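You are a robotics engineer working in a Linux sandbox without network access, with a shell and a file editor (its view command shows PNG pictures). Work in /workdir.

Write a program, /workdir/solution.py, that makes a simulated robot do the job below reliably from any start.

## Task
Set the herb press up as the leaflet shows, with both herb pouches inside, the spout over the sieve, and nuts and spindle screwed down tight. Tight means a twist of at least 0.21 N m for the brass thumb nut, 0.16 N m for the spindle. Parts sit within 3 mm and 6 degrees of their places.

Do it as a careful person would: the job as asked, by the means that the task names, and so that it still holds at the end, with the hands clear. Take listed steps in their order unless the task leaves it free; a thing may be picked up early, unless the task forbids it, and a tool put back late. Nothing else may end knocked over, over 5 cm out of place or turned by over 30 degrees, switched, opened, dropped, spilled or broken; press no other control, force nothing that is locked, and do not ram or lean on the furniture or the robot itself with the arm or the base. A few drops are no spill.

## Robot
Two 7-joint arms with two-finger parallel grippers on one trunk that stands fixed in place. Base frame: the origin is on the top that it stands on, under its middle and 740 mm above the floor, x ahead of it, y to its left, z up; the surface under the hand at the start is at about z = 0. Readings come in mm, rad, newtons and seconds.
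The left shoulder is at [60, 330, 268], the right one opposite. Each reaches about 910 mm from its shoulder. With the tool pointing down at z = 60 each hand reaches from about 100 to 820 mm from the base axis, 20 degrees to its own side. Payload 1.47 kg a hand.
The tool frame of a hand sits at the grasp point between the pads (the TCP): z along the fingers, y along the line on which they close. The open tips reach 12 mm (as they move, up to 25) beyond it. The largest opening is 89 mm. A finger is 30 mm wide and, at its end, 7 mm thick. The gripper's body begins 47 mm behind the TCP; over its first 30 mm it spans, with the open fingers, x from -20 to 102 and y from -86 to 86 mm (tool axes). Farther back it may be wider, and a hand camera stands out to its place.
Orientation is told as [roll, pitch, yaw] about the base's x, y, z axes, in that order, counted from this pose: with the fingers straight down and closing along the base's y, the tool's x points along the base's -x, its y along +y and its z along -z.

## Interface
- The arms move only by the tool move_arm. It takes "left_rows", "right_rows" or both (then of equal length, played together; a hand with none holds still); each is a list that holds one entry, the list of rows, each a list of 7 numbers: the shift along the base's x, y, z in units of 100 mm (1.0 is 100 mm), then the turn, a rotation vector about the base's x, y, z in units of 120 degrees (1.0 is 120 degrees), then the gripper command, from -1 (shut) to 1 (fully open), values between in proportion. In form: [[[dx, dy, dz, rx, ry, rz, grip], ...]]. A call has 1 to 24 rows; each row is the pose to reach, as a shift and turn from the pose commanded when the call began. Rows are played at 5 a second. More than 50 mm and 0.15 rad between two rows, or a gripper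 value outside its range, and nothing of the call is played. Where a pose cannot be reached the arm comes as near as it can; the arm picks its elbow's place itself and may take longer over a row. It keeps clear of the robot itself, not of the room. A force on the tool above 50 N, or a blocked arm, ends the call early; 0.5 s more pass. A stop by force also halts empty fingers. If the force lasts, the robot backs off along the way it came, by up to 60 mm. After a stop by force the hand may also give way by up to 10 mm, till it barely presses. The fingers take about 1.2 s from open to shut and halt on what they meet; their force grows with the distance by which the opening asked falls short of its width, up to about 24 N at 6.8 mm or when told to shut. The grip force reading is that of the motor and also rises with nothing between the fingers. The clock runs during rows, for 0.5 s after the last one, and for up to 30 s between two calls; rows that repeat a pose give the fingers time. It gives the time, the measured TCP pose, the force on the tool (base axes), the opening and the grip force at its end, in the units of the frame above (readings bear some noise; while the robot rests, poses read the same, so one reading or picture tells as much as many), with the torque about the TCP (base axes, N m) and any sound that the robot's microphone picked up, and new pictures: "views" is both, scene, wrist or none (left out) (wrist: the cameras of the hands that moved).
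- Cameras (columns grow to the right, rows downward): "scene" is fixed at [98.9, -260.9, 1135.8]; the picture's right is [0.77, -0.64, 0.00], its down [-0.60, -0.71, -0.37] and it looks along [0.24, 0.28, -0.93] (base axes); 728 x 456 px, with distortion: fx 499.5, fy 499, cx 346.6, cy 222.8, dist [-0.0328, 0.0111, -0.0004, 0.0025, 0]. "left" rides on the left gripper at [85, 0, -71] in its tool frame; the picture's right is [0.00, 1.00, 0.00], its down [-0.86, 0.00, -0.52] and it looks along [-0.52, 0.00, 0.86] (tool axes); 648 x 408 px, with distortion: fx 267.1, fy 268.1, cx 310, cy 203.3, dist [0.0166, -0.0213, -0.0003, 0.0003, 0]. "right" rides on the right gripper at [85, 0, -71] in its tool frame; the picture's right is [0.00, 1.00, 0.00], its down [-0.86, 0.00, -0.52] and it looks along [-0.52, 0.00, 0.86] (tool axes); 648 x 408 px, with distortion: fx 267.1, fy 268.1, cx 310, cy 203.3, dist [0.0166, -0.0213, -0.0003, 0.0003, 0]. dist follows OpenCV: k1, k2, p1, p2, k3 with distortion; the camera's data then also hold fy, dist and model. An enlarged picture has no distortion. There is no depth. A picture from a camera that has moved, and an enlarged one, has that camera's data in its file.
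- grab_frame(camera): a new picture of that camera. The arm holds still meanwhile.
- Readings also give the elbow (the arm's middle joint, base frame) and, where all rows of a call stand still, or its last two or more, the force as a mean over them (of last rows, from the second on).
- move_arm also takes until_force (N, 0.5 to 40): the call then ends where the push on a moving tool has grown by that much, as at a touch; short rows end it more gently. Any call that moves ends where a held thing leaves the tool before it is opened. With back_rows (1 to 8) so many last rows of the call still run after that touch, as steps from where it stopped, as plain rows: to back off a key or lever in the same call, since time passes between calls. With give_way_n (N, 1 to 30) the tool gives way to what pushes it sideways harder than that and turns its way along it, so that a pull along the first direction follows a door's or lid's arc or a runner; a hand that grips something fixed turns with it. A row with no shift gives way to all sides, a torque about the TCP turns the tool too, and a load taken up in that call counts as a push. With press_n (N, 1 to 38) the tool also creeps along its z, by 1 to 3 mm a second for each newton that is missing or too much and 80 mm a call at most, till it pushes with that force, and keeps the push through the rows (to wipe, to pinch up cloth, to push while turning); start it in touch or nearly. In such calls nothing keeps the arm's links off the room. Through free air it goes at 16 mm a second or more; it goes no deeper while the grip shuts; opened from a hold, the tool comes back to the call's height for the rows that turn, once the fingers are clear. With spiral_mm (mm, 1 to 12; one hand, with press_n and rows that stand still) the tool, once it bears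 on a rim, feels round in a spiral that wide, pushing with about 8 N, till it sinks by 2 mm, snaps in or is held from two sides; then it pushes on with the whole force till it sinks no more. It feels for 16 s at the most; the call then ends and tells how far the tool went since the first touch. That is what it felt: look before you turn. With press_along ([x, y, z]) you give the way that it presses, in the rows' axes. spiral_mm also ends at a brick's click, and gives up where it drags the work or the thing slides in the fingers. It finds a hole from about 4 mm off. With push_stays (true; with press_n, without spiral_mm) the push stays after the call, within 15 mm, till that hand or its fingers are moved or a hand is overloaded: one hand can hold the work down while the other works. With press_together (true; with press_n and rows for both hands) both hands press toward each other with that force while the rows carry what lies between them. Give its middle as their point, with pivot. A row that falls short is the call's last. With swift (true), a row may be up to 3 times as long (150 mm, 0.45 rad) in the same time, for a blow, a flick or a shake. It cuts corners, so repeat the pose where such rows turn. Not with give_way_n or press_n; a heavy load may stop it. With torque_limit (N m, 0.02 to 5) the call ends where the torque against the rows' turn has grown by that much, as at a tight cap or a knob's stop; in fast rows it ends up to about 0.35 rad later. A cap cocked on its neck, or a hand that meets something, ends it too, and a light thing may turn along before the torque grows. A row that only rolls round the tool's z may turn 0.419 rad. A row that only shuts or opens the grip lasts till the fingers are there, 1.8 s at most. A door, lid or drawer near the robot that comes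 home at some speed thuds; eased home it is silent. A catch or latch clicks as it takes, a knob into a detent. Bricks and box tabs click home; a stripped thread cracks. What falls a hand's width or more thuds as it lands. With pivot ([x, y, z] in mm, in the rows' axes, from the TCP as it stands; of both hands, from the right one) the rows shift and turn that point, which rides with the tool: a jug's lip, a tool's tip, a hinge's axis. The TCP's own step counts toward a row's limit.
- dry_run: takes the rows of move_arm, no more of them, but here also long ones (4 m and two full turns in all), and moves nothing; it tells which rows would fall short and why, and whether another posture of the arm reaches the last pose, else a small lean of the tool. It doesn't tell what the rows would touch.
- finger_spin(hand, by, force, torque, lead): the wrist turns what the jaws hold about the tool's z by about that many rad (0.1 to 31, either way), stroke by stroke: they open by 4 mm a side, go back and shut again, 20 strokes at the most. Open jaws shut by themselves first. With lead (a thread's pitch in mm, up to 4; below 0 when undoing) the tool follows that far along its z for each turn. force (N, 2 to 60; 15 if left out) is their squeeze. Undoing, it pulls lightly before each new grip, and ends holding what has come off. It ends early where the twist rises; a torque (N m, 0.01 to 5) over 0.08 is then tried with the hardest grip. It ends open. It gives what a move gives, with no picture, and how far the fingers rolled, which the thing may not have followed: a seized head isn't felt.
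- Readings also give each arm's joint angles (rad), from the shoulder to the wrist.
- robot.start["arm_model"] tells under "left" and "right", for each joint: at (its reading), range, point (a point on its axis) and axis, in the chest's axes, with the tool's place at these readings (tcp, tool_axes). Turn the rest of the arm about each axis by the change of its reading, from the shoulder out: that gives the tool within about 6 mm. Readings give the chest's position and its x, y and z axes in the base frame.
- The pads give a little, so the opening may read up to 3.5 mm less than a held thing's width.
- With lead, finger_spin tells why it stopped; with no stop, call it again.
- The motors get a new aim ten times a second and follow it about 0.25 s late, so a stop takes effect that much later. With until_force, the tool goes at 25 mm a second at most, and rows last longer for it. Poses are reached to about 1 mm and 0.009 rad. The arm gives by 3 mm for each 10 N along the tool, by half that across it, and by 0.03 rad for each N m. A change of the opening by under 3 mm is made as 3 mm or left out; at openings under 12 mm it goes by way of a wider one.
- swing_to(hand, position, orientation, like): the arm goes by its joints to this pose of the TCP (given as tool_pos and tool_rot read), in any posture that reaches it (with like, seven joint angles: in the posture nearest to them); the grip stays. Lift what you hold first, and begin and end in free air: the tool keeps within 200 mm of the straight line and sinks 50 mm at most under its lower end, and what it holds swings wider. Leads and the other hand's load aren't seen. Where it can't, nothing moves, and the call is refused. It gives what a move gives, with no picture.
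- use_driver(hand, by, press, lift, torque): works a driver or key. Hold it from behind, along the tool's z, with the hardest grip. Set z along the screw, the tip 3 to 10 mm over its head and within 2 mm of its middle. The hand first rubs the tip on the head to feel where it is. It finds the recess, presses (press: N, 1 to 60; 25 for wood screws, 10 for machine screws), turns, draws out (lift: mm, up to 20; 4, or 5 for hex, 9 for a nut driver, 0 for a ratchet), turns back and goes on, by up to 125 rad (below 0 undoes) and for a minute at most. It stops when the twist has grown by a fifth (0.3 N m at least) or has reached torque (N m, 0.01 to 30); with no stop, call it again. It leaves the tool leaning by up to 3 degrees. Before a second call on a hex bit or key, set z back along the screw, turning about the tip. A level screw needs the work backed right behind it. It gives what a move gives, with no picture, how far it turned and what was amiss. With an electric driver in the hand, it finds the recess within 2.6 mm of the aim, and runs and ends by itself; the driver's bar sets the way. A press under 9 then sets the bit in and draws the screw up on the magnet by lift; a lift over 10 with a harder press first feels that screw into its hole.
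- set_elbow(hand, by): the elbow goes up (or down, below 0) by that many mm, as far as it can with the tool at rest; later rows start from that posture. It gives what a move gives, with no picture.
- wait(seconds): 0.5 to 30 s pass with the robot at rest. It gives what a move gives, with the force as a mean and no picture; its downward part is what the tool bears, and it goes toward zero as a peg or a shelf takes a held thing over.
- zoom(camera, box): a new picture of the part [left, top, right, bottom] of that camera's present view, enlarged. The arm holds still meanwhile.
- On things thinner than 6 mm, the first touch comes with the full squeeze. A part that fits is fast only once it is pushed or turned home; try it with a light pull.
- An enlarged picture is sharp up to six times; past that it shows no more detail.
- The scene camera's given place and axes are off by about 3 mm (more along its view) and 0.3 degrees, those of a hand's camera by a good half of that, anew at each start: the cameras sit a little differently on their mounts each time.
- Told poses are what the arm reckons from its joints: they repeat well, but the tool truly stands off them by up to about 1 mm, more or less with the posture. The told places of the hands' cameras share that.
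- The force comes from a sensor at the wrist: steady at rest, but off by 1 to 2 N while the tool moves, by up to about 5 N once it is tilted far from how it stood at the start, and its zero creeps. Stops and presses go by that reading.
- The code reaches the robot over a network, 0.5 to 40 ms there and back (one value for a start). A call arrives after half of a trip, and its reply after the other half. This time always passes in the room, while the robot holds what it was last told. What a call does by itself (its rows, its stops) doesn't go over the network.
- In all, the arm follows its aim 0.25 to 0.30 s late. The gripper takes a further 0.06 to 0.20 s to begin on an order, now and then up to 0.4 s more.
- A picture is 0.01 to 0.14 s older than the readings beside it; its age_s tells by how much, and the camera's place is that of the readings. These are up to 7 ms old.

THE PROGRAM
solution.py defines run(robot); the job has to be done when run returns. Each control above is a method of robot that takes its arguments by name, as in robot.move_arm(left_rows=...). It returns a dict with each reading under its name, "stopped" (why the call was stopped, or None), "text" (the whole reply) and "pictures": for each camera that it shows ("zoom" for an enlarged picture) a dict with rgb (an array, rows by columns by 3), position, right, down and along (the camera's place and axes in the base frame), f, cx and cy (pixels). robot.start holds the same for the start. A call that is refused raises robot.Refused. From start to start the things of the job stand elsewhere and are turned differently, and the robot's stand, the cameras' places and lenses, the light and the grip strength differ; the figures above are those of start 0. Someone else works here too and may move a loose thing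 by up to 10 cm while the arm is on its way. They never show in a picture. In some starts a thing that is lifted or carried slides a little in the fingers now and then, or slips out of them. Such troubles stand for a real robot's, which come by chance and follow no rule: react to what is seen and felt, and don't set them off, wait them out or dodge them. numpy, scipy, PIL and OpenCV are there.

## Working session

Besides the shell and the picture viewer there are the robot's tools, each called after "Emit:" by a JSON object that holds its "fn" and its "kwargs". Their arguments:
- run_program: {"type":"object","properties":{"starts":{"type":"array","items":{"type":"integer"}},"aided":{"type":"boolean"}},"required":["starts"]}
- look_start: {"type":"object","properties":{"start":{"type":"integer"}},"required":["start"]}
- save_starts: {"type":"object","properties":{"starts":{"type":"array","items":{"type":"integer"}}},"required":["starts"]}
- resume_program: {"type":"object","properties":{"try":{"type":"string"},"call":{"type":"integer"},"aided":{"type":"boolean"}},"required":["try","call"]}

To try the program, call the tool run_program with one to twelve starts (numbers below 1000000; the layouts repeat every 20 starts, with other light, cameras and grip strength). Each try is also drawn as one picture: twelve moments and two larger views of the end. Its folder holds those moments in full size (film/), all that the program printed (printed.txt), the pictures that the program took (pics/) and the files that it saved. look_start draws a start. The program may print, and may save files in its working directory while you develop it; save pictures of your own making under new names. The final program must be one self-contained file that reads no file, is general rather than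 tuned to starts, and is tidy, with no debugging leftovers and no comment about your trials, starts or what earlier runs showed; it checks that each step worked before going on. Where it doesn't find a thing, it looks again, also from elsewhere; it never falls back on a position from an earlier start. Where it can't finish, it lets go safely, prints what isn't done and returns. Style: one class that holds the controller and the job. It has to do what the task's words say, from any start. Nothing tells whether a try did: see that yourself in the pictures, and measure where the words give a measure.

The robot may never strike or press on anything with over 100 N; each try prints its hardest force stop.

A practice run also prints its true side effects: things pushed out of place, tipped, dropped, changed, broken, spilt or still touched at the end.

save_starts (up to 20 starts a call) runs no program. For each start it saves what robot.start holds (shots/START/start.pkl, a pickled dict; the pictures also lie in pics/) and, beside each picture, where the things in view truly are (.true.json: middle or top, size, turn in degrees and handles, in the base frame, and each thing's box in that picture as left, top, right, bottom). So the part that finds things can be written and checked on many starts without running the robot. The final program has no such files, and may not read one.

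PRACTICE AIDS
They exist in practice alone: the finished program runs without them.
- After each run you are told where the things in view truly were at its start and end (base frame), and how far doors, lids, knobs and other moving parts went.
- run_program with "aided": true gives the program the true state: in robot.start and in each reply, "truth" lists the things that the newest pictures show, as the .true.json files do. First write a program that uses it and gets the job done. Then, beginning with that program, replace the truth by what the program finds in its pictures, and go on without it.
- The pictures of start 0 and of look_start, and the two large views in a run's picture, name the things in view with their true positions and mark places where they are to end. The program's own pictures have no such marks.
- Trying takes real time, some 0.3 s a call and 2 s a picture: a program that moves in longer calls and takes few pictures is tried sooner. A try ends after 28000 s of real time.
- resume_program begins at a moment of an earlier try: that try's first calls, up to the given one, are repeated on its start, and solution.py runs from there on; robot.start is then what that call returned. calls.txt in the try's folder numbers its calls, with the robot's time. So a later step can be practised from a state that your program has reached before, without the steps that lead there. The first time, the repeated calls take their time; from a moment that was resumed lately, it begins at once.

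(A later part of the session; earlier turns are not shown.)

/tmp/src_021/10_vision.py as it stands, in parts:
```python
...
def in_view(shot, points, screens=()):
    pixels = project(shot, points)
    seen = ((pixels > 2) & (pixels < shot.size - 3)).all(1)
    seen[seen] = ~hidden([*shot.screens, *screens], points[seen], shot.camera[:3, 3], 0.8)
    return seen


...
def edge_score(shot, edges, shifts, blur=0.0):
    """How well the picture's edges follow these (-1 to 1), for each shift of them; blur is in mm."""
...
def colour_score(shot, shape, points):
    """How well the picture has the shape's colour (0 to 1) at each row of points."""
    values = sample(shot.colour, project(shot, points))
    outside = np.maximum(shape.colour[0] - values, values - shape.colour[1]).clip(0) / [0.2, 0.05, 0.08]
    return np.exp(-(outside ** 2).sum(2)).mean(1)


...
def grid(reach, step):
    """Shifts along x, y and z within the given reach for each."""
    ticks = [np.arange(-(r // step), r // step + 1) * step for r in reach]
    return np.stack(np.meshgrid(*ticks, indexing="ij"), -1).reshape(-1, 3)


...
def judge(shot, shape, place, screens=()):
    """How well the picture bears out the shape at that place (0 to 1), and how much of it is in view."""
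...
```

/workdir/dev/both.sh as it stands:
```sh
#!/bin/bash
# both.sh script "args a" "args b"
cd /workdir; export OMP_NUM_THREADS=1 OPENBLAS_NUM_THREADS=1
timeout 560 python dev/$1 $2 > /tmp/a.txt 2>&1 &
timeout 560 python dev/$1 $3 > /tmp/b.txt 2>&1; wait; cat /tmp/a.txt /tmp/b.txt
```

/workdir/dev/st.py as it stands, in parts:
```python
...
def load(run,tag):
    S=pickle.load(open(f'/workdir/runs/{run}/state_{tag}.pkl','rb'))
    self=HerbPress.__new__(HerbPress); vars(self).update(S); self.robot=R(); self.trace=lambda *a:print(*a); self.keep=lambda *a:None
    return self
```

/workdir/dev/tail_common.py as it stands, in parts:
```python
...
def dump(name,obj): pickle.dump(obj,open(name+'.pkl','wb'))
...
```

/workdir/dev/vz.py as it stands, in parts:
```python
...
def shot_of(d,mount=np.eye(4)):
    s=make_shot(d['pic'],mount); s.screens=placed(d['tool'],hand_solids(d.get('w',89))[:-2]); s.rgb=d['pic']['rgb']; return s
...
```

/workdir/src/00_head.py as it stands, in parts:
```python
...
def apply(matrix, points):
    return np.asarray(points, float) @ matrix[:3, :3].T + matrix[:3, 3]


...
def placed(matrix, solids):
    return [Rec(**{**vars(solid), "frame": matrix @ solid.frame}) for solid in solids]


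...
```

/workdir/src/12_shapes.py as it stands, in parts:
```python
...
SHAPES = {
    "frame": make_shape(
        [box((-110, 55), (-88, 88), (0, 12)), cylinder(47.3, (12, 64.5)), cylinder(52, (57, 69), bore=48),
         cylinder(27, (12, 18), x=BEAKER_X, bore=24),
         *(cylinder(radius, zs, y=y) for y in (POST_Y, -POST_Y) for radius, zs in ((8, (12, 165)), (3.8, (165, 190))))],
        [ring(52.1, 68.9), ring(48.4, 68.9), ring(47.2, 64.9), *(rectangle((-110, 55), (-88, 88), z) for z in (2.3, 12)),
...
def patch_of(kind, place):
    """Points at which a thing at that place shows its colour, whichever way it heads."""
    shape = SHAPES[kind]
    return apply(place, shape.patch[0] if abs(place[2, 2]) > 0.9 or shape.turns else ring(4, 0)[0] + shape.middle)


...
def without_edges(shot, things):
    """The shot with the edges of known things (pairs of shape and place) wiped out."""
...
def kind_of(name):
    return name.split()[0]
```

```bash
cd /workdir; sed -n 1,240p src/50_job.py
```

```text
    # ------------------------------------------------------------------ planning

    def options(self, hand, routes, points, opening, ignore):
        """The hand's options for routes at whose start its camera should see the points."""
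        options = self.rate(hand, routes, opening, ignore=ignore, alone=True)
        screens = [solid for solid in self.screens(*ignore) if distance_to(solid, points[0]) < 110]
        for option in options:
            option.cost += 8 * hidden(screens, points, apply(option.route[0], self.lens[hand].seat[:3, 3]), 0).mean()
        return options

    def ways_to_take(self, hand, name, grasps, spare):
        """The hand's options for gripping a part, with the fingers opened so much wider than it."""
        place, shape = self.places[name], SHAPES[kind_of(name)]
        ways = [(grasp, twist) for grasp in grasps for twist in twists_of(kind_of(name), place)
                if from_above(place @ twist @ grasp.tool, grasp.width)]
        if not ways:
            return []
        heights = apply(place, shape.bounds)[:, 2]
        rise = max(80 - heights.min(), heights.max() + 55 - (place @ grasps[0].tool)[2, 3])
        perched = distance_to(self.solids["block"][0], self.last_seen[name] * [1, 1, 0] + UP) < 0
        leave = [(48 - heights.min()) * UP, np.array([-45, 0, rise])] if perched else [rise * UP]     # away from the leaflet
        routes = [[shifted(place @ twist @ grasp.tool, lift) for lift in (*leave[1:], rise * UP, rise / 2 * UP, 0)]
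                  for grasp, twist in ways]
        seated = np.linalg.norm((place - self.seat_of(name))[:2, 3]) < 10
        below = ["block"] if perched else self.in_press if seated else []
        options = self.options(hand, routes, apply(place, shape.patch[0, ::3]), grasps[0].width + spare,
                               (name, "bench", *below))
        for option in options:
            (option.grasp, option.twist), option.rise, option.leave, option.spare = ways[option.index], rise, leave, spare
            if any(way.hand == hand and alike(way.route[-1], option.route[-1]) for way in self.blocked):
                option.cost, option.gap = option.cost + 12, 1
        return options

    def ways_to_put(self, hand, name, grasps, step):
        """The hand's options for bringing a part that it holds by one of the grasps to one of the step's seats."""
        base = self.places.get(step.base, np.eye(4))
        ways = [(grasp, seat) for grasp in grasps for seat in step.seats if from_above(seat @ grasp.tool, grasp.width)]
        if not ways:
            return []
        wait = (step.drop + step.depth + HOVER) * UP
        routes = [[shifted(base @ seat @ grasp.tool, lift) for lift in (wait + [step.aside, 0, 0], wait, step.drop * UP)]
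                  for grasp, seat in ways]
        mouth = apply(base @ step.seat, ring(20, step.drop + step.depth + 1)[0, ::4])
        options = self.options(hand, routes, mouth, grasps[0].width + 10, (name, "bench", *self.in_press))
        for option in options:
            (option.grasp, option.seat), option.step = ways[option.index], step
            option.cost += 3 * abs(option.joints[0, 6] * self.chains[hand].sense + 2.5) if step.thread else 0     # a wrist wound back
        return options

    def plans(self, name, families, step, spare=16):
        """Pairs of a way to take the part and a way to put it down, the best first. A family's grasps share a width."""
        pairs = []
        for hand, grasps in itertools.product(HANDS, families):
            takes = self.ways_to_take(hand, name, grasps, spare)
            puts = self.ways_to_put(hand, name, grasps, step) if takes else []
            pairs += [(take, put) for take in takes for put in puts if take.grasp is put.grasp]
        return sorted(pairs, key=lambda pair: pair[0].cost + pair[1].cost + pair[0].grasp.cost
                      + 0.1 * np.abs(pair[0].joints[0] - pair[1].joints[0]).sum())

    def plans_ahead(self, name):
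        """Plans that bring a part to its seat, or the lying spindle into the block's hole."""
        place = self.places[name]
        if name == "spindle" and lean(place) > 0.3:
            return self.plans(name, [KNOB_GRASPS], INTO_HOLE, 18)
        return self.plans(name, [upright_grasps(kind_of(name))], STEPS[name])

    def free_spots(self, name):
        """Four spots on the bench, before or beside the press, that have room for a part."""
        frame = self.places["frame"][:3, 3]
        spots = grid((140, 300, 0), 20) + [370, frame[1] / 2, 0]
        room = np.min([distance_to(solid, spots + 15 * UP) for solid in self.screens(name)], axis=0)
        worth = np.minimum(room, 110) - 0.12 * np.linalg.norm(spots - frame, axis=1) + self.rng.uniform(0, 10, len(spots))
        for _ in range(4):
            spot = spots[worth.argmax()]
            worth[np.linalg.norm(spots - spot, axis=1) < 90] = -np.inf
            yield spot

    def free_step(self, name, rest):
        """A step that lays a part in that rest on a free spot."""
        shape, screens = SHAPES[kind_of(name)], self.screens(name)
        rolls = twists_of(kind_of(name), rest) if abs(rest[2, 2]) < 0.98 else [np.eye(4)]
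        seats = [at(*spot) @ twist @ rest @ roll for spot in self.free_spots(name) for twist in twists(8) for roll in rolls]
        step = make_step(seats[0], seats[0][2, 3] + 55, 6, None, base=None)
        step.seats = [seat for seat in seats
                      if min(distance_to(solid, apply(seat, shape.bounds)).min() for solid in screens) > 18]
        return step

    def leads_on(self, name, seat):
        """Whether the part could well be brought ahead from that seat."""
        place = self.places[name]
        self.note(name, seat)
        plans = self.plans_ahead(name)
        self.note(name, place)
        return any(min(take.gap, 3 * put.gap) > 12 for take, put in plans)

    def plan_relocation(self, name, room):
        """A plan that moves a part to a spot from where it can be brought ahead, or at least turns it that way."""
        kind, place = kind_of(name), self.places[name]
        for rest in landings(kind):
            if lean(rest) > lean(place) + 0.25:
                break
            step, usual = self.free_step(name, rest), rest is SHAPES[kind].rests[0]
            families = (grasps_between(kind, place, rest) if lean(place) > 0.2
                        else [upright_grasps(kind, (0, 0.15, -0.15, 0.3, -0.3, 0.5, -0.5, 0.7, -0.7))])
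            for spare in (16, 8):
                plans = [plan for plan in self.plans(name, families, step, spare) if plan[0].gap > room]
                for _ in range(8):
                    if plans and (not usual or self.leads_on(name, plans[0][1].seat)):
                        return plans[0]
                    plans = [plan for plan in plans if plan[1].seat is not plans[0][1].seat]
        return None

    def next_move(self, name):
        """Which part to move, and how: this one ahead or to a better spot, else a close neighbour out of its way."""
        ahead = self.plans_ahead(name)[:1]
        if ahead and ahead[0][0].gap > 8:
            return name, *ahead[0]
        outline = apply(self.places[name], SHAPES[kind_of(name)].bounds)
        gaps = {other: min(distance_to(solid, outline).min() for solid in self.solids[other])
                for other in STEPS if other in self.places and other not in self.in_press}
        for part in [name] + sorted((other for other in gaps if other != name and gaps[other] < 45), key=gaps.get):
            if plan := self.plan_relocation(part, 5):
                return part, *plan
        plans = [plan for plan in (*ahead, self.plan_relocation(name, 0)) if plan]
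        if not plans:
            self.forget(name)       # it may have been mistaken
            self.last_seen[name] = self.places["frame"][:3, 3]
            raise RuntimeError("no arm can take it")
        return name, *max(plans, key=lambda plan: plan[0].gap)

    # ------------------------------------------------------------------ taking and placing

    def resight(self, name, way, within=np.inf):
        """Note anew a part that is to be taken. False unless it shows within so many mm of where it was."""
        known, spot = self.places[name], (way.twist @ way.grasp.tool)[:3, 3]
        place = self.sight_part(self.look(way.hand, apply(known, SHAPES[kind_of(name)].bounds), 20), name)
        if place is None or np.linalg.norm(apply(place, spot) - apply(known, spot)) > within:
            return False
        self.note(name, place)
        way.twist = min(twists_of(kind_of(name), place), key=lambda twist: np.linalg.norm(
            turn_between(way.route[0][:3, :3], (place @ twist @ way.grasp.tool)[:3, :3])))
        return True

    def reach_round(self, name, way):
        """Bring the open fingers down round a part. If it then seems to have moved, go up and look again."""
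        hand = way.hand
        for last in (False, True):
            if not self.resight(name, way):
                self.forget(name)
                raise RuntimeError("it is no longer where it was")
            grip = self.places[name] @ way.twist @ way.grasp.tool
            self.glide(hand, shifted(grip, way.rise * UP))
            if not self.glide(hand, grip, until_force=5):
                self.blocked.append(way)
                raise RuntimeError("the fingers do not get down round it")
            if self.resight(name, way, 3.5) or last:
                break
            self.glide(hand, shifted(grip, way.rise * UP))
        closer = self.places[name] @ way.twist @ way.grasp.tool
        if np.linalg.norm((closer - grip)[:3, 3]) > 1.5:
            self.glide(hand, closer, until_force=4)

    def take(self, name, way):
        """From over a part: look at it from close by, grip it and lift it."""
        hand, width = way.hand, way.grasp.width
        self.set_opening(hand, width + way.spare)
        self.reach_round(name, way)
        self.set_opening(hand, width - 4 if kind_of(name) == "pouch" else 0)
        self.trace("   grip", self.opening(hand), self.reading[hand + "_finger_force"], self.force(hand))
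        origin = self.places[name] @ way.twist
        off = np.linalg.inv(self.tool(hand)) @ origin @ way.grasp.tool      # the pads square and centre the part
        place = pose(turn(turn_between(np.eye(3), off[:3, :3]) * [0, 1, 0]), off[:3, 3] * [1, 0, 1]) @ np.linalg.inv(way.grasp.tool)
        self.forget(name)
        self.held = Rec(name=name, hand=hand, grasp=way.grasp, origin=origin, place=place)
        self.load[hand] = placed(place, SHAPES[kind_of(name)].solids)
        require(self.holding(), "the fingers did not close on it")
        for shift in np.diff(way.leave, axis=0, prepend=0):
            require(self.nudge(hand, shift) and self.holding(), "it slipped while it was lifted")
        self.trace("   lifted", self.opening(hand), self.reading[hand + "_finger_force"], self.force(hand))

    def holding(self):
        """Whether the fingers stand as they do on the part that they took."""
        held = self.held
        under, over = (7, 4) if held.name == "spindle" else (3.5, 3)
        return -under < self.opening(held.hand) - held.grasp.width < over

    def line_up(self, way):
        """Sight the held part and its seat together. Gives the tool's pose for where the part is let go."""
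        hand, step, shape = way.hand, way.step, SHAPES[kind_of(self.held.name)]
        base = self.places.get(step.base, np.eye(4))
        shot = self.look(hand, np.vstack([apply(self.tool(hand) @ self.held.place, shape.bounds),
                                          apply(base @ way.seat, ring(45, step.drop + step.depth)[0])]), 8)
        place = self.sight_load(shot)
        screens = placed(place, shape.solids)
        if step.base:
            base = self.sight_base(shot, step.base, screens)
        target = shifted(self.places.get(step.base, base) @ way.seat, (step.drop + base[2, 3]) * UP)
        if len(step.seats) > 2:
            target[:3, :3] = turn(np.cross(place[:3, 2], target[:3, 2])) @ place[:3, :3]
        return target @ np.linalg.inv(self.held.place)

    def lower(self, way, spread):
        """Try the held part on the middle of its support and on spots so far round it. True if it got in.

        Once it is in, it is slid to its proper place, so that small errors do not add up from part to part.
        """
        hand, step = way.hand, way.step
        goal, middle = self.line_up(way), np.zeros(3)
        if step.support in self.in_press:
            middle[:2] = (self.places[step.support] - self.places["frame"] @ step.seat)[:2, 3]
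        self.glide(hand, shifted(goal, middle + (step.depth + HOVER) * UP))
        beyond = 0 if step.drop and not step.thread else 3
        for aside in middle + spread * PECKS:
            if not self.glide(hand, shifted(goal, aside + (step.depth + 4) * UP), until_force=4):
                return False
            self.glide(hand, shifted(goal, aside - beyond * UP), step=1.2, until_force=3)
            self.trace("   down", aside, self.tool(hand)[:3, 3] + self.lens[hand].offset - goal[:3, 3], self.force(hand), self.opening(hand))
            require(self.holding(), "it slipped over its seat")
            if self.tool(hand)[2, 3] < goal[2, 3] + step.slack:
                if not step.thread and np.linalg.norm(aside) > 0.6:
                    self.nudge(hand, 0.2 * UP - aside, step=0.5, until_force=3)
                return True
            self.nudge(hand, 4 * UP)
        return False

    def start_thread(self, hand):
        """Press the held part on its thread and turn it as far as the wrist goes. True if it then withstands a pull."""
        room = WRIST_ROLL - self.wrist(hand)
        for _ in range(2):
            pivot = (self.tool(hand) @ self.held.place - self.tool(hand))[:3, 3]
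            self.nudge(hand, (0, 0, 0), -room / 2 * UP, press_n=4, press_along=[0, 0, -1], pivot=pivot.tolist(),
                       torque_limit=0.15)
            self.trace("   turned", (self.tool(hand) @ self.held.place)[:3, 3], self.joints(hand)[6], self.force(hand), self.reading[hand + "_moment"])
        caught = not self.nudge(hand, 5 * UP, step=1, until_force=3)
        self.trace("   pulled", caught, (self.tool(hand) @ self.held.place)[:3, 3], self.force(hand))
        return caught

    def let_go(self, rise):
        hand, kind, opening = self.held.hand, kind_of(self.held.name), self.opening(self.held.hand)
```

```bash
cd /workdir; sed -n 240,470p src/50_job.py; cat dev/tail_common.py dev/t_job.py dev/t_drop.py
```

```text
        hand, kind, opening = self.held.hand, kind_of(self.held.name), self.opening(self.held.hand)
        for extra in (1.5, HOLDS[kind].release) if kind == "pouch" else (HOLDS[kind].release,):     # it is to fall straight
            self.set_opening(hand, opening + extra)
        self.held = self.load[hand] = None
        self.nudge(hand, rise * UP)
        self.trace("   let go", self.opening(hand), self.force(hand))

    def put(self, way):
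        """Carry the held part to its seat, set it in and draw the hand back."""
        hand, name, step = way.hand, self.held.name, way.step
        for attempt in range(3):
            self.go(hand, way.joints)
            require(self.holding(), "it slipped on the way")
            if self.lower(way, 1 + attempt) and (not step.thread or self.start_thread(hand)):
                place = self.tool(hand) @ self.held.place
                self.let_go(min(step.depth, 15) + 45)
                return self.note(name, place if step.thread else shifted(place, -step.drop * UP))
            self.nudge(hand, (way.route[0] - self.tool(hand))[2, 3] * UP, until_force=8)
        raise RuntimeError("it does not go into its seat")

    def put_aside(self):
        """Put the held part on a free spot, or the upright spindle in the block's hole, else back where it came from."""
        hand, name, grasp, origin = self.held.hand, self.held.name, self.held.grasp, self.held.origin
        steps = [self.free_step(name, rest) for rest in landings(kind_of(name))]
        steps = [INTO_HOLE] if name == "spindle" and abs(grasp.tool[2, 2]) > 0.9 else steps
        steps.append(make_step(origin, origin[2, 3] + 55, 6, None, ways=1, base=None))
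        ways = next(filter(None, (self.ways_to_put(hand, name, [grasp], step) for step in steps)), None)
        require(ways, "there is no spot to put it down")
        self.put(min(ways, key=lambda way: way.cost))

    def shed(self):
        """Lower the held part, however it hangs, onto a free spot till it touches, and let go of it there."""
        hand, name = self.held.hand, self.held.name
        routes = [[pose(yawed(a) @ self.tool(hand)[:3, :3], spot + z * UP) for z in (135, 60)]
                  for spot in self.free_spots(name) for a in np.arange(0, 6.2, 0.8)]
        ways = self.rate(hand, routes, self.opening(hand), alone=True)
        require(ways, "there is no spot to put it down")
        self.go(hand, ways[0].joints)
        for _ in range(2):
            if not self.nudge(hand, -62 * UP, step=2.5, until_force=3):
                break
        self.last_seen[name] = self.tool(hand)[:3, 3]
        self.let_go(70)

    def recover(self):
        """After a trouble: put down what is still held, and raise the hands."""
        for put_down in (self.put_aside, self.shed):
            if self.held:
                self.call("wait", seconds=1.0)
                self.last_seen[self.held.name] = self.tool(self.held.hand)[:3, 3]
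                if not self.holding():
                    self.let_go(0)
            for hand in HANDS:
                if self.tool(hand)[2, 3] < 110:
                    self.nudge(hand, (110 - self.tool(hand)[2, 3]) * UP, until_force=8)
            try:
                return self.held and put_down()
            except RuntimeError as trouble:
                print(f"While a part was put down: {trouble}")
                self.trace("ERROR put down", trouble)
        raise RuntimeError("a part could not be put down")

    # ------------------------------------------------------------------ the job

    def sits(self, hand, name):
        """Whether a part sits in its seat; if it sits askew there, it stays noted where it is.

        A part that is a little off centre is set in once more, and then left as it is.
        """
        if STEPS[name].thread:
            if self.sight_screwed(hand, name) is not None:
                return True
        else:
            tolerance = np.inf if kind_of(name) == "pouch" else 4 if name in self.off_centre else 2.5
            for attempt in range(3):
                hand = self.hover_seat(name) if attempt else hand
                if self.sight_seated(hand, name):
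                    off = self.off_seat(name)
                    if np.hypot(*off[:2, 3]) < tolerance and lean(off) < 0.07 and (name != "pan" or abs(heading(off)) < 0.06):
                        return True
                    self.off_centre.add(name)
        if not self.sight_seated(hand, name, np.arange(0, 15, 1.5), 7, (3, 3, 2, 0.08, 0.08, 0.1)):
            self.forget(name)
        return False

    def install(self, name):
        """Put a part in its place, by way of the block's hole or a better spot if need be."""
        self.recover()
        hand = None
        for _ in range(9):
            spot = self.last_seen.get(name, np.zeros(3))
            if spot[2] > 25 and np.linalg.norm((spot - self.seat_of(name)[:3, 3])[:2]) < 60:
                if self.sits(hand or self.hover_seat(name), name):
                    return self.in_press.append(name)
                print(f"{name}: it does not sit right")
            for part in STEPS:
                if part not in self.places and (part == name or part in self.last_seen):
                    self.look_for(part)
            part, take, put = self.next_move(name)
            hand = take.hand if part == name else None
            self.trace("take", part, take.hand, round(take.gap), round(put.gap), put.step.base, take.joints[0], put.joints[0])
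            self.go(take.hand, np.vstack([take.joints, put.joints]))
            self.take(part, take)
            self.put(put)
            if lean(put.seat) > 0.2:
                self.look_for(part)     # it may have rolled or settled
        raise RuntimeError("no arm can bring it to its seat")

    def centre(self, name):
        """Slide a pouch that lies aside in the sleeve to the middle, with a light touch of the shut fingers."""
        for _ in range(3):
            off = (self.places[name] - self.places["frame"])[:3, 3] * [1, 1, 0]
            if np.linalg.norm(off) < 1.4:
                return
            off *= 1 + 0.6 / np.linalg.norm(off)        # it gives a little before it follows
            over = self.places[name][:3, 3] - off / 2 + (25 + tip_reach(0)) * UP
            routes = [[pose(yawed(a) @ DOWNWARD, (*over[:2], z)) for z in (205, over[2])] for a in np.arange(0, 6.2, 0.4)]
            ways = [way for hand in HANDS for way in self.rate(hand, routes, 0, ignore=self.in_press, alone=True)]
            require(ways, "no arm reaches into the sleeve")
            way = min(ways, key=lambda way: way.cost)
            hand = way.hand
            self.go(hand, way.joints)
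            self.set_opening(hand, 0)
            self.glide(hand, way.route[0])
            if self.glide(hand, way.route[1], until_force=3) and not self.nudge(hand, -9 * UP, step=1, until_force=2):
                self.nudge(hand, -off, step=0.6, press_n=1.5)
                self.trace("   slid", -off, self.tool(hand)[:3, 3] - over, self.force(hand))
            self.nudge(hand, (way.route[0] - self.tool(hand))[2, 3] * UP)
            self.set_opening(hand, 60)
            self.sight_seated(hand, name)

    def reach_thread(self, name):
        """Bring open fingers round a part on its thread. Gives the hand, and how high the part stands over its seat."""
        hold, grasp = HOLDS[kind_of(name)], upright_grasps(kind_of(name))[0].tool
        routes = [[shifted(self.places[name] @ twist @ grasp, lift * UP) for lift in (50, 0)] for twist in hold.twists]
        ways = [way for hand in HANDS for way in self.rate(hand, routes, hold.width + 14, ignore=self.in_press, alone=True)]
        require(ways, "no arm reaches it")
        way = min(ways, key=lambda way: way.cost)
        hand, rolled = way.hand, np.tile(way.joints[0], (5, 1))
        rolled[1:, 6] = (-3, -1, 1, 3)
        self.go(hand, rolled)
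        self.set_opening(hand, hold.width + hold.release)
        height = self.sight_screwed(hand, name)
        require(height is not None, "it does not show on its thread")
        self.go(hand, rolled)
        grips = [at(*self.places[name][:3, 3], heading(self.places[name])) @ twist @ grasp for twist in hold.twists]
        grip = min(grips, key=lambda grip: np.linalg.norm(turn_between(self.tool(hand)[:3, :3], grip[:3, :3])))
        self.glide(hand, shifted(grip, 25 * UP))
        require(self.glide(hand, grip, until_force=5), "the fingers met something on the way down")
        return hand, height

    def tighten(self, name):
        """Screw a part whose thread has caught down: in long strokes while it runs freely, then to its twist."""
        hold, thread = HOLDS[kind_of(name)], STEPS[name].thread
        hand, height = self.reach_thread(name)
        free = (height - thread.bears) / thread.pitch * 2 * np.pi
        while free > 1:
            self.roll(hand, -np.floor((self.wrist(hand) + WRIST_ROLL) / (np.pi / 3)) * np.pi / 3)
            self.set_opening(hand, 0)
            stroke = min(free, WRIST_ROLL - self.wrist(hand))
            self.trace("   shut", self.opening(hand), self.force(hand), self.reading[hand + "_moment"])
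            free = free - stroke if self.roll(hand, stroke, thread.pitch, torque_limit=0.15) else 0
            self.trace("   stroke", round(stroke, 2), round(free, 1), self.tool(hand)[:3, 3], self.wrist(hand), self.force(hand), self.reading[hand + "_moment"])
            self.set_opening(hand, hold.width + hold.release)
        for _ in range(3):
            stopped = self.call("finger_spin", hand=hand, by=16, force=20, torque=thread.torque, lead=thread.pitch)["stopped"]
            self.trace("   spun", self.tool(hand)[:3, 3], self.reading[hand + "_tool_rot"], self.opening(hand), self.reading["text"].split("\n")[-3:])
            if stopped:
                break
        self.aim[hand] = self.tool(hand)
        self.probe(hand, name)
        self.set_opening(hand, hold.width + hold.release)
        self.nudge(hand, 50 * UP)
        height = self.sight_screwed(hand, name)
        require(stopped and "twist" in stopped, "it did not come tight")
        require(height is not None and height < thread.bears + 1.5, "it binds before it is down")

    def persist(self, action, subject, tries=3):
        """Do something, and do it again while it goes wrong."""
        for left in reversed(range(tries)):
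            try:
                return action(subject)
            except RuntimeError as trouble:
                print(f"{subject}: {trouble}")
                self.trace("ERROR", subject, trouble)
                if not left:
                    raise

    def withdraw(self):
        """Bring both hands well clear of the press."""
        for hand in HANDS:
            if np.linalg.norm((self.tool(hand) - self.places["frame"])[:2, 3]) < 200:
                self.overview(hand, self.places["frame"][1, 3] + (300 if hand == "left" else -240), near=True)

    def run(self):
        undone = list(STEPS)
        try:
            self.survey()
            for name, step in STEPS.items():
                self.trace("STEP", name)
                self.persist(self.install, name, tries=8)
                if kind_of(name) == "pouch":
                    with contextlib.suppress(RuntimeError):     # it is inside in any case
                        self.persist(self.centre, name)
                if step.thread:
                    self.persist(self.tighten, name)
                undone.remove(name)
        except RuntimeError as trouble:
            print(f"Not done: {', '.join(undone)} ({trouble})")
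        try:
            self.recover()
        except RuntimeError as trouble:
            print(f"The hands are not free: {trouble}")
        if "frame" in self.places:
            self.withdraw()
        if not undone:
            print("The herb press is set up and screwed down tight.")


def run(robot):
    HerbPress(robot).run()


# ---- dev only
import time, pickle, json, traceback
np.set_printoptions(precision=2, suppress=True, linewidth=200)
T0=time.time()
def dump(name,obj): pickle.dump(obj,open(name+'.pkl','wb'))
KEPT=[]; LOG=[]
def _trace(self,*a):
    a=list(a)
    if a and isinstance(a[-1],dict): a[-1]=str(a[-1].get('stopped'))[:160]
    LOG.append(f"{self.reading['t']:.0f} "+' '.join(str(x) for x in a))
    open('log.txt','a').write(LOG[-1]+'\n')
def _keep(self,tag,shot,what):
    if tag=='snap':
        shot.index=len(KEPT)
        KEPT.append(dict(pic=what,tool=shot.tool,w=self.opening(shot.hand),hand=shot.hand,mount=self.mount[shot.hand].copy(),items=[],truth=self.reading.get('truth'),t=self.reading['t'],places=dict(self.places),held=self.held and dict(vars(self.held),place=self.held.place.copy())))
        _trace(self,'  [shot',shot.index,']')
    else:
        KEPT[shot.index]['items']+=what; KEPT[shot.index]['mount']=np.linalg.inv(shot.told)@shot.camera
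HerbPress.trace=_trace; HerbPress.keep=_keep
def save_state(self,tag):
    import os
    if not os.path.exists('state_'+tag+'.pkl'): dump('state_'+tag,dict({k:v for k,v in vars(self).items() if k!='robot'},reading={k:v for k,v in self.reading.items() if k!='pictures'}))
def resumed(robot):
    import glob
    for f in sorted(glob.glob('/workdir/runs/*/state_*.pkl'),reverse=True):
        S=pickle.load(open(f,'rb'))
        if 'reading' in S and abs(S['reading']['t']-robot.start['t'])<0.3 and np.allclose(S['reading']['left_tool_pos']+S['reading']['right_tool_pos'],robot.start['left_tool_pos']+robot.start['right_tool_pos'],atol=0.6):
            self=HerbPress.__new__(HerbPress); vars(self).update(S); self.robot=robot; self.reading=robot.start
            for n,P in list(self.places.items()): self.note(n,P)
            print('resumed',f); return self
    raise SystemExit('no state')
def truly(self,*words):
    r=self.call('grab_frame',camera='scene')
    return [(t['name'],t['centre'],t.get('tilt'),t.get('yaw')) for t in r.get('truth',[]) if any(w in t['name'] for w in words)]
def probe(self,hand,name):
    """turn in small steps and read the twist"""
    self.set_opening(hand,0); self.call('wait',seconds=0.5); out=[(self.opening(hand),self.reading[hand+'_moment'][2])]; z0=self.reading[hand+'_moment'][2]
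    for k in range(8):
        self.play(hand,[((0,0,0),(0,0,-0.012))]*3); out.append(round(self.reading[hand+'_moment'][2],3))
        if abs(self.reading[hand+'_moment'][2])>0.32: break
    self.trace('   probe',out,self.force(hand))
HerbPress.probe=probe
_install=HerbPress.install
def install(self,name):
    save_state(self,name); return _install(self,name)
HerbPress.install=install
_tighten=HerbPress.tighten
def tighten(self,name):
    save_state(self,'tighten '+name); return _tighten(self,name)
HerbPress.tighten=tighten
def run(robot):
    self=HerbPress(robot)
    try: self.run()
    except Exception as e: print(traceback.format_exc()[-500:])
    dump('kept',KEPT); print('real',round(time.time()-T0))
WORD=dict(nut='thumb')
_line_up=HerbPress.line_up
def line_up(self,way):
    name=self.held.name; R=self.test_rng
    if way.step.base=='frame' and name in self.to_drop:
        self.to_drop.remove(name); h=way.hand
        for _ in range(30):
            d=np.array([*R.uniform(-38,38,2),R.uniform(0,25)])
            if np.hypot(*d[:2])>12 and self.clearance(h,self.solve(h,np.array([shifted(self.tool(h),d*k) for k in (.5,1)]),np.tile(self.joints(h),(2,1)))[0],self.opening(h)+8,self.load[h]).min()>5: break
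        else: d=np.zeros(3)
        self.nudge(h,d); self.set_opening(h,self.opening(h)+8); self.call('wait',seconds=2)
        k=kind_of(name); T={str(t['centre']):t for c in (h,'scene') for t in self.call('grab_frame',camera=c).get('truth',[]) if WORD.get(k,k) in t['name']}
        self.trace('DROP',name,d.round(),[(np.round(np.array(t['centre'])-self.places['frame'][:3,3]),t.get('tilt')) for t in T.values()])
        raise RuntimeError('test drop')
    return _line_up(self,way)
HerbPress.line_up=line_up
def run(robot):
    self=HerbPress(robot); self.test_rng=R=np.random.default_rng(int(robot.start['pictures']['scene']['rgb'].sum()))
    self.to_drop=[n for n in STEPS if R.random()<dict(crossbar=0.0,pan=.15,nut=.5,spindle=.6).get(kind_of(n),.33)]; self.trace('will drop',self.to_drop)
    import builtins; pr=builtins.print; out=[]
    globals()['print']=lambda *a: out.append(' '.join(map(str,a)))
    try: self.run()
    except Exception as e: out.append(traceback.format_exc()[-500:])
    dump('kept',KEPT); pr(out[-1][-300:],round(time.time()-T0))
```

```bash
cd /workdir; ls runs | tail -14; for s in 59 63; do cat runs/026_start$s/printed.txt | tail -12; tail -8 runs/026_start$s/log.txt | cut -c1-200; done; cat dev/pr1.py dev/pr_set.py dev/vz.py dev/multi.py
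```

```text
024_start51
025_start37
026_start52
026_start53
026_start54
026_start55
026_start56
026_start57
026_start58
026_start59
026_start60
026_start61
026_start62
026_start63
in sample
    return np.concatenate([cv2.remap(image, part, None, cv2.INTER_LINEAR)
                           ~~~~~~~~~^^^^^^^^^^^^^^^^^^^^^^^^^^^^^^^^^^^^^
cv2.error: OpenCV(4.12.0) /io/opencv/modules/imgproc/src/imgwarp.cpp:1703: error: (-215:Assertion failed) !_map1.empty() in function 'remap'

 2852
856 found plunger [ 184.1  -324.5    17.96] 0 0.83
856 found pouch 2 [ 99.66 114.05  10.52] 0 0.82
856 found nut 1 [ 434.28 -295.3    38.  ] 0 0.81
856 found nut 2 [ 435.05 -344.91   37.97] 0 0.81
856 found crossbar [ 350.76 -389.57    7.99] 0 0.78
856 found spindle [ 394.1  -433.62   23.  ] 89 0.69
856 found sleeve [173.52 495.16  28.93] 90 0.6
890   [shot 168 ]
in sample
    return np.concatenate([cv2.remap(image, part, None, cv2.INTER_LINEAR)
                           ~~~~~~~~~^^^^^^^^^^^^^^^^^^^^^^^^^^^^^^^^^^^^^
cv2.error: OpenCV(4.12.0) /io/opencv/modules/imgproc/src/imgwarp.cpp:1703: error: (-215:Assertion failed) !_map1.empty() in function 'remap'

 1377
411 found sleeve [440.1  404.1   31.08] 0 0.84
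411 found pouch 1 [625.91 338.36  10.57] 0 0.82
411 found nut 1 [483.98  52.64  37.98] 0 0.81
411 found nut 2 [482.76 -43.52  38.  ] 0 0.81
411 found pouch 2 [545.79 271.59  10.49] 0 0.8
411 found spindle [ 451.4  -153.89   22.96] 90 0.75
411 found disc [51.33  7.4  24.08] 90 0.56
437   [shot 67 ]
exec(open('/workdir/dev/vz.py').read())
K=pickle.load(open(f'/workdir/runs/{sys.argv[1]}/kept.pkl','rb')); name=sys.argv[2]; ims=[]
for i in map(int,sys.argv[3].split(',')):
    d=K[i]; s=shot_of(d,d['mount']); P={n:p for n,p in d['places'].items() if n!=name}
    things=[(SHAPES[kind_of(n)],p) for n,p in P.items()]; scr=[x for sh,p in things for x in placed(p,sh.solids)]
    t0=time.time(); c=apply(P['frame'],[-40,0,0])
    F=sorted(propped_sightings(s,kind_of(name),c,things),key=lambda f:-f.score)
    print(i,round(time.time()-t0,1),[(apply(f.place,SHAPES[f.kind].middle).round(),round(np.degrees(lean(f.place))),round(f.score,2)) for f in F[:6]])
    ims.append(draw(s,[(SHAPES[kind_of(name)],F[0].place,scr)],2))
sheet(ims,2)
# dataset of shots in which a lost part was searched for on the press
import pickle,re,glob,sys,numpy as np
out=[]
for r in sorted(glob.glob('/workdir/runs/026_*')):
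    L=open(r+'/log.txt').read().split('\n'); K=pickle.load(open(r+'/kept.pkl','rb')); step=None; cnt={}
    for a,b in zip(L,L[1:]):
        if ' STEP ' in a: step=a.split('STEP ')[1]
        if '[shot' in a and 'propped' in b:
            d=K[int(a.split()[2])]; cnt[step]=cnt.get(step,0)+1
            if cnt[step]<=8: out.append(dict(d,name=step,run=r[-2:],i=int(a.split()[2]),line=b))
pickle.dump(out,open('/workdir/dev/pr.pkl','wb'))
for d in out:
    F=d['places']['frame'][:3,3]; k=d['name'].split()[0]; m=re.search(r'array\(\[(.*?)\]\), (\d+), ([\d.]+), (\w+)',d['line'])
    if not m: print(d['run'],d['i'],'none'); continue
    p=np.array(eval(m[1])); T=sorted((t for t in d['truth'] or [] if k in t['name']),key=lambda t:np.linalg.norm(t['centre']-p))
    print(d['run'],d['i'],d['name'],int(d['pic']['f']),'|',(p-F).round().astype(int),m[2],m[3],m[4][0],'|',*[f"{(t['centre']-F).round().astype(int)} {t['tilt']}" for t in T])
import sys,time,pickle,glob
sys.path.insert(0,'/workdir/dev')
for f in sorted(glob.glob('/workdir/src/[01]*.py')): exec(open(f).read())
np.set_printoptions(precision=2,suppress=True,linewidth=170)
from data import *
def shot_of(d,mount=np.eye(4)):
    s=make_shot(d['pic'],mount); s.screens=placed(d['tool'],hand_solids(d.get('w',89))[:-2]); s.rgb=d['pic']['rgb']; return s
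def draw(s,items,k=1,crop=None):
    im=cv2.resize(s.rgb[:,:,::-1],None,fx=k,fy=k,interpolation=cv2.INTER_CUBIC); U=[]
    for j,(shape,place,*scr) in enumerate(items):
        e,_=visible_edges(s,shape,place,*scr); u=project(s,apply(place,e[0])); U.append(u)
        for p in u: cv2.circle(im,tuple(np.round(((p+.5)*k-.5)*16).astype(int)),10,[(255,0,255),(255,255,0),(0,255,255),(0,0,255)][j%4],-1,cv2.LINE_AA,4)
    if crop and len(np.vstack(U)):
        U=np.vstack(U)*k; c=(U.max(0)+U.min(0))/2; r=max(np.ptp(U,axis=0)/[1.58,1])*.6
        M=np.array([[1,0,-c[0]+r*1.58],[0,1,-c[1]+r]],float); im=cv2.warpAffine(im,M,(int(r*3.16),int(r*2)))
    return im
def sheet(ims,cols,out='/workdir/dev/a.png',w=640):
    ims=[cv2.resize(i,(w,int(w*.633)),interpolation=cv2.INTER_AREA) for i in ims]
    while len(ims)%cols: ims.append(ims[0]*0)
    cv2.imwrite(out,np.vstack([np.hstack(ims[i:i+cols]) for i in range(0,len(ims),cols)]))
def rest_of(t):
    k=t['kind']; c=t['c']
    if k=='spindle':
        if t['tilt']<20: return pose(np.eye(3),[c[0],c[1],4])
        return None
    if k=='crossbar': return pose(yawed(t['yaw']+np.pi/2),[c[0],c[1],0])
    if k=='leaflet': return pose(yawed(t['yaw']+np.pi/2),[c[0]-96,c[1],0])
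    return pose(yawed(t['yaw']),[c[0],c[1],30 if k=='nut' else 0])
# usage: multi.py run:i,j run:k ... [raw] [cols=3] [w=600]
exec(open('/workdir/dev/vz.py').read())
opt=dict(a.split('=') for a in sys.argv[1:] if '=' in a); ims=[]
for a in sys.argv[1:]:
    if ':' not in a: continue
    run,ids=a.split(':'); K=pickle.load(open(f'/workdir/runs/{run}/kept.pkl','rb'))
    for i in map(int,ids.split(',')):
        d=K[i]; s=shot_of(d,d['mount']); items=[] if 'raw' in sys.argv else d['items']
        sol=lambda but:[x for n,P in list(d['places'].items())+list(d['items']) if n!=but and n not in('leaflet',) for x in placed(P,SHAPES[kind_of(n)].solids)]
        im=draw(s,[(SHAPES[kind_of(n)],P,sol(n)) for n,P in items],2); cv2.putText(im,run[-2:]+':'+str(i),(5,40),0,1.4,(0,255,255),3); ims.append(im)
    del K
sheet(ims,int(opt.get('cols',3)),w=int(opt.get('w',600)))
```

```bash
cd /workdir; python dev/pr_set.py; grep -n "ERROR\|DROP\|STEP" runs/026_start63/log.txt | cut -c1-220
```

```text
52 39 sleeve 529 | [ 10   9 116] 15 0.61 T | [ 11   7 117] 15
52 40 sleeve 888 | [ 10   9 115] 15 0.56 T | [ 11   7 117] 15
52 58 pouch 2 636 | [ 12 -30 153] 135 0.47 T |
52 59 pouch 2 880 | [ 13 -30 143] 137 0.42 T |
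54 16 beaker 696 | [-92 197  22] 90 0.68 F | [-91 196  22] 90
54 17 beaker 1070 | [-92 197  22] 90 0.68 F | [-91 196  22] 90
54 29 beaker 513 | [-45 180  22] 90 0.4 F | [-96   0  37] 0
54 38 beaker 525 | [-22 184  22] 90 0.35 F | [-96   0  37] 0
54 39 beaker 722 | [-70 215  45] 104 0.39 T | [-96   0  37] 0
54 48 beaker 600 | [-61 245  22] 90 0.41 F | [-96   0  37] 0
54 49 beaker 721 | [-102  209   29] 149 0.41 T | [-96   0  37] 0
54 58 beaker 576 | [-97   1  41] 0 0.91 T | [-96   0  37] 0
54 82 sleeve 592 | [  0   3 119] 166 0.49 T | [-60 -55  44] 90
54 83 sleeve 1007 | [-53 -79  29] 90 0.41 F | [-60 -55  44] 90
54 92 sleeve 600 | [169 -81  29] 90 0.49 F | [-60 -55  44] 90
54 93 sleeve 1069 | [169 -82  29] 90 0.5 F | [-60 -55  44] 90
54 94 sleeve 605 | [ -6 -15 125] 164 0.49 T | [-60 -55  44] 90
54 95 sleeve 718 | [-29 -18 124] 43 0.33 T | [-60 -55  44] 90
54 104 sleeve 633 | [170 -96  29] 90 0.49 F | [-60 -55  44] 90
54 105 sleeve 1070 | [170 -96  29] 90 0.49 F | [-60 -55  44] 90
56 41 disc 471 | [18  1 84] 155 0.74 T | [15  5 80] 3
56 42 disc 774 | [14  7 80] 150 0.66 T | [15  5 80] 3
56 43 disc 534 | [14  6 80] 167 0.83 T | [15  5 80] 3
56 44 disc 846 | [15  6 80] 148 0.55 T | [15  5 80] 3
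56 53 disc 578 | [18  3 93] 150 0.78 T | [15  5 80] 3
56 54 disc 1070 | [18  4 93] 151 0.59 T | [15  5 80] 3
56 55 disc 547 | [11 12 95] 122 0.69 T | [15  5 80] 3
56 56 disc 990 | [12 12 90] 123 0.52 T | [15  5 80] 3
57 25 beaker 474 | [-85 -48  35] 6 0.95 T | [-84 -48  35] 6
57 26 beaker 963 | [-85 -48  35] 6 0.92 T | [-84 -48  35] 6
57 56 none
57 94 nut 1 744 | [ -7  -2 170] 92 0.3 T | [  90 -185   38] 0 [133 241  15] 90
58 51 pouch 1 471 | [148 141  20] 178 0.83 T | [146 140  10] 0 [205 114  10] 0
58 52 pouch 1 769 | [148 140  19] 2 0.8 T | [146 140  10] 0 [205 114  10] 0
58 81 nut 1 510 | [  1 -32 194] 1 0.57 T | [  4 -32 189] 0 [  90 -185   38] 0
58 82 nut 1 654 | [  5 -31 188] 2 0.7 T | [  4 -32 189] 0 [  90 -185   38] 0
59 20 beaker 576 | [-80  17  37] 0 0.95 T | [-80  18  37] 0
59 21 beaker 1069 | [-80  17  37] 0 0.93 T | [-80  18  37] 0
59 39 sieve 747 | [-58  20  80] 169 0.35 T | [-79  -4  26] 0
59 48 sieve 478 | [-78   4  60] 14 0.5 T | [-79  -4  26] 0
59 49 sieve 917 | [-75   9  73] 166 0.35 T | [-79  -4  26] 0
59 58 sieve 616 | [-114    3   74] 91 0.33 T | [-79  -4  26] 0
59 67 sieve 464 | [-71  10  66] 167 0.49 T | [-79  -4  26] 0
59 68 sieve 751 | [-73  11  69] 17 0.43 T | [-79  -4  26] 0
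59 91 sieve 516 | [-71   4  71] 105 0.37 T | [-80  -4  26] 0
59 100 sieve 537 | [-84   9  66] 167 0.42 T | [-80  -4  26] 0
59 146 sleeve 551 | [-13  -3 118] 14 0.71 T | [-13  -6 117] 16
59 147 sleeve 917 | [-13  -2 119] 14 0.58 T | [-13  -6 117] 16
59 158 sleeve 511 | [-13  -7 114] 166 0.5 T | [-13  -6 117] 16
59 159 sleeve 774 | [ -5  -2 106] 0 0.39 T | [-13  -6 117] 16
60 23 beaker 600 | [-155   67   22] 90 0.69 F | [-155   66   22] 90
60 51 sieve 640 | [-130  -62   18] 158 0.74 T | [-130  -63   18] 158
60 52 sieve 1071 | [-130  -62   18] 158 0.71 T | [-130  -63   18] 158
60 88 pouch 2 527 | [-119  -70   36] 135 0.71 T | [-125  -71   18] 30 [-1  1 89] 0
60 89 pouch 2 1002 | [-122  -71   30] 137 0.68 T | [-125  -71   18] 30 [-1  1 89] 0
60 91 pouch 2 636 | [-125  -73   26] 163 0.79 T | [-125  -71   18] 30 [-1  1 89] 0
60 92 pouch 2 1069 | [-125  -72   33] 154 0.72 T | [-125  -71   18] 30 [-1  1 89] 0
60 94 pouch 2 893 | [-126  -69   21] 151 0.81 T | [-125  -71   18] 30 [-1  1 89] 0
60 95 pouch 2 1069 | [-126  -69   21] 151 0.8 T | [-125  -71   18] 30 [-1  1 89] 0
60 99 pouch 2 576 | [ 30 208  23] 90 0.62 F | [ 30 210  24] 90 [-1  1 89] 0
60 100 pouch 2 1070 | [ 30 208  23] 90 0.63 F | [ 30 210  24] 90 [-1  1 89] 0
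60 125 nut 1 510 | [125 -73   8] 180 0.61 F | [125 -73   8] 180 [  90 -236   38] 0
60 126 nut 1 1070 | [124 -73   8] 180 0.66 F | [125 -73   8] 180 [  90 -236   38] 0
61 30 beaker 547 | [ 84 160  18] 180 0.51 F | [ 84 159  22] 90
62 58 sleeve 502 | [ -41 -108   36] 76 0.6 T | [ -41 -111   35] 102
62 59 sleeve 756 | [ -41 -108   36] 76 0.56 T | [ -41 -111   35] 102
62 67 sleeve 578 | [-153 -139   41] 167 0.57 T | [-117 -447   29] 90
62 68 sleeve 1072 | [ 172 -113   29] 90 0.51 F | [-117 -447   29] 90
62 103 pouch 2 694 | [ 101 -137   10] 0 0.58 F | [ 100 -139   14] 168 [ 0  1 89] 0
62 104 pouch 2 1071 | [ 101 -139   22] 132 0.77 T | [ 100 -139   14] 168 [ 0  1 89] 0
62 108 pouch 2 548 | [  76 -228   61] 138 0.41 T | [ 100 -139   14] 168 [ 0  1 89] 0
63 37 disc 461 | [24 -2 90] 135 0.66 T | [ 22 -12  87] 33
63 38 disc 814 | [21 -4 88] 132 0.53 T | [ 22 -12  87] 33
63 47 disc 676 | [ 24   6 102] 149 0.49 T | [ 22 -12  87] 33
63 48 disc 898 | [ 25   6 109] 148 0.46 T | [ 22 -12  87] 33
63 57 disc 508 | [20 -3 89] 135 0.64 T | [ 22 -12  87] 33
63 58 disc 853 | [ 14 -10  87] 136 0.49 T | [ 22 -12  87] 33
38:35 STEP beaker
55:97 STEP sieve
72:138 STEP pan
101:244 STEP disc
109:276 DROP disc [ 26. -14.  23.] [(array([ 22., -12.,  87.]), 33)]
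110:276 ERROR disc test drop
```

```bash
cd /workdir; cat > dev/se_set.py <<'EOF'
# scores of seated sightings: plain, wiped, tint
exec(open('/workdir/dev/vz.py').read())
import re
out=[]
for r in sorted(sum((glob.glob(f'/workdir/runs/{p}*') for p in sys.argv[1:]),[])):
    try: K=pickle.load(open(r+'/kept.pkl','rb'))
    except Exception: continue
    L=open(r+'/log.txt').read().split('\n'); i=None
    for l in L:
        if '[shot' in l: i=int(l.split()[2])
        m=re.match(r'\d+\s+seated (\w+(?: \d)?)',l)
        if m and 'pouch' not in l:
            name=m[1]; d=K[i]; s=shot_of(d,d['mount']); place=[P for n,P in d['items'] if n==name][-1]
            fr=[P for n,P in d['items'] if n=='frame'][0]; mv=fr@np.linalg.inv(d['places']['frame'])
            things=[(SHAPES[kind_of(n)],mv@p) for n,p in d['places'].items() if n!=name and np.linalg.norm((p-fr)[:2,3])<100]
            scr=[x for sh,p in things for x in placed(p,sh.solids)]; sh=SHAPES[kind_of(name)]
            a=judge(s,sh,place,scr); b=judge(without_edges(s,things),sh,place,scr)
            pts=patch_of(kind_of(name),place); pts=pts[in_view(s,pts,scr)]
            tint=colour_score(s,sh,pts[None])[0] if len(pts) else -1
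            mk=edge_score(s,apply(place,sh.marks),grid((1,1,0),.5)).max() if name=='disc' else 0
            T=[t for t in d.get('truth') or [] if kind_of(name).replace('nut','thumb') in t['name']]
            mid=apply(place,sh.middle); dist=min([np.linalg.norm((t['centre']-mid)[:2]) for t in T],default=-1)
            out.append((name,r[-11:],i,a[0],a[1],b[0],tint,mk,dist))
    del K
pickle.dump(out,open('/workdir/dev/se_'+sys.argv[1]+'.pkl','wb'))
EOF
time dev/both.sh dev/se_set.py "024" "026" 2>&1 | tail; cat > dev/se_ev.py <<'EOF'
import pickle,numpy as np,glob
for f in sorted(glob.glob('/workdir/dev/se_*.pkl')):
    O=pickle.load(open(f,'rb')); print(f)
    for n in dict.fromkeys(o[0].split()[0] for o in O):
        A=np.array([o[3:] for o in O if o[0].startswith(n)]); print(n,len(A),'min',A.min(0).round(2),'med',np.median(A,0).round(2))
        if '026' in f:
            for o in O:
                if o[0].startswith(n) and (o[3]<0.6 or o[5]<.4 or o[6]<.4): print('    ',o[1:3],np.round(o[3:],2))
EOF
python dev/se_ev.py
```

```text
python3.13: can't open file '/workdir/dev/dev/se_set.py': [Errno 2] No such file or directory
python3.13: can't open file '/workdir/dev/dev/se_set.py': [Errno 2] No such file or directory
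real	0m0.019s
user	0m0.027s
sys	0m0.004s
```

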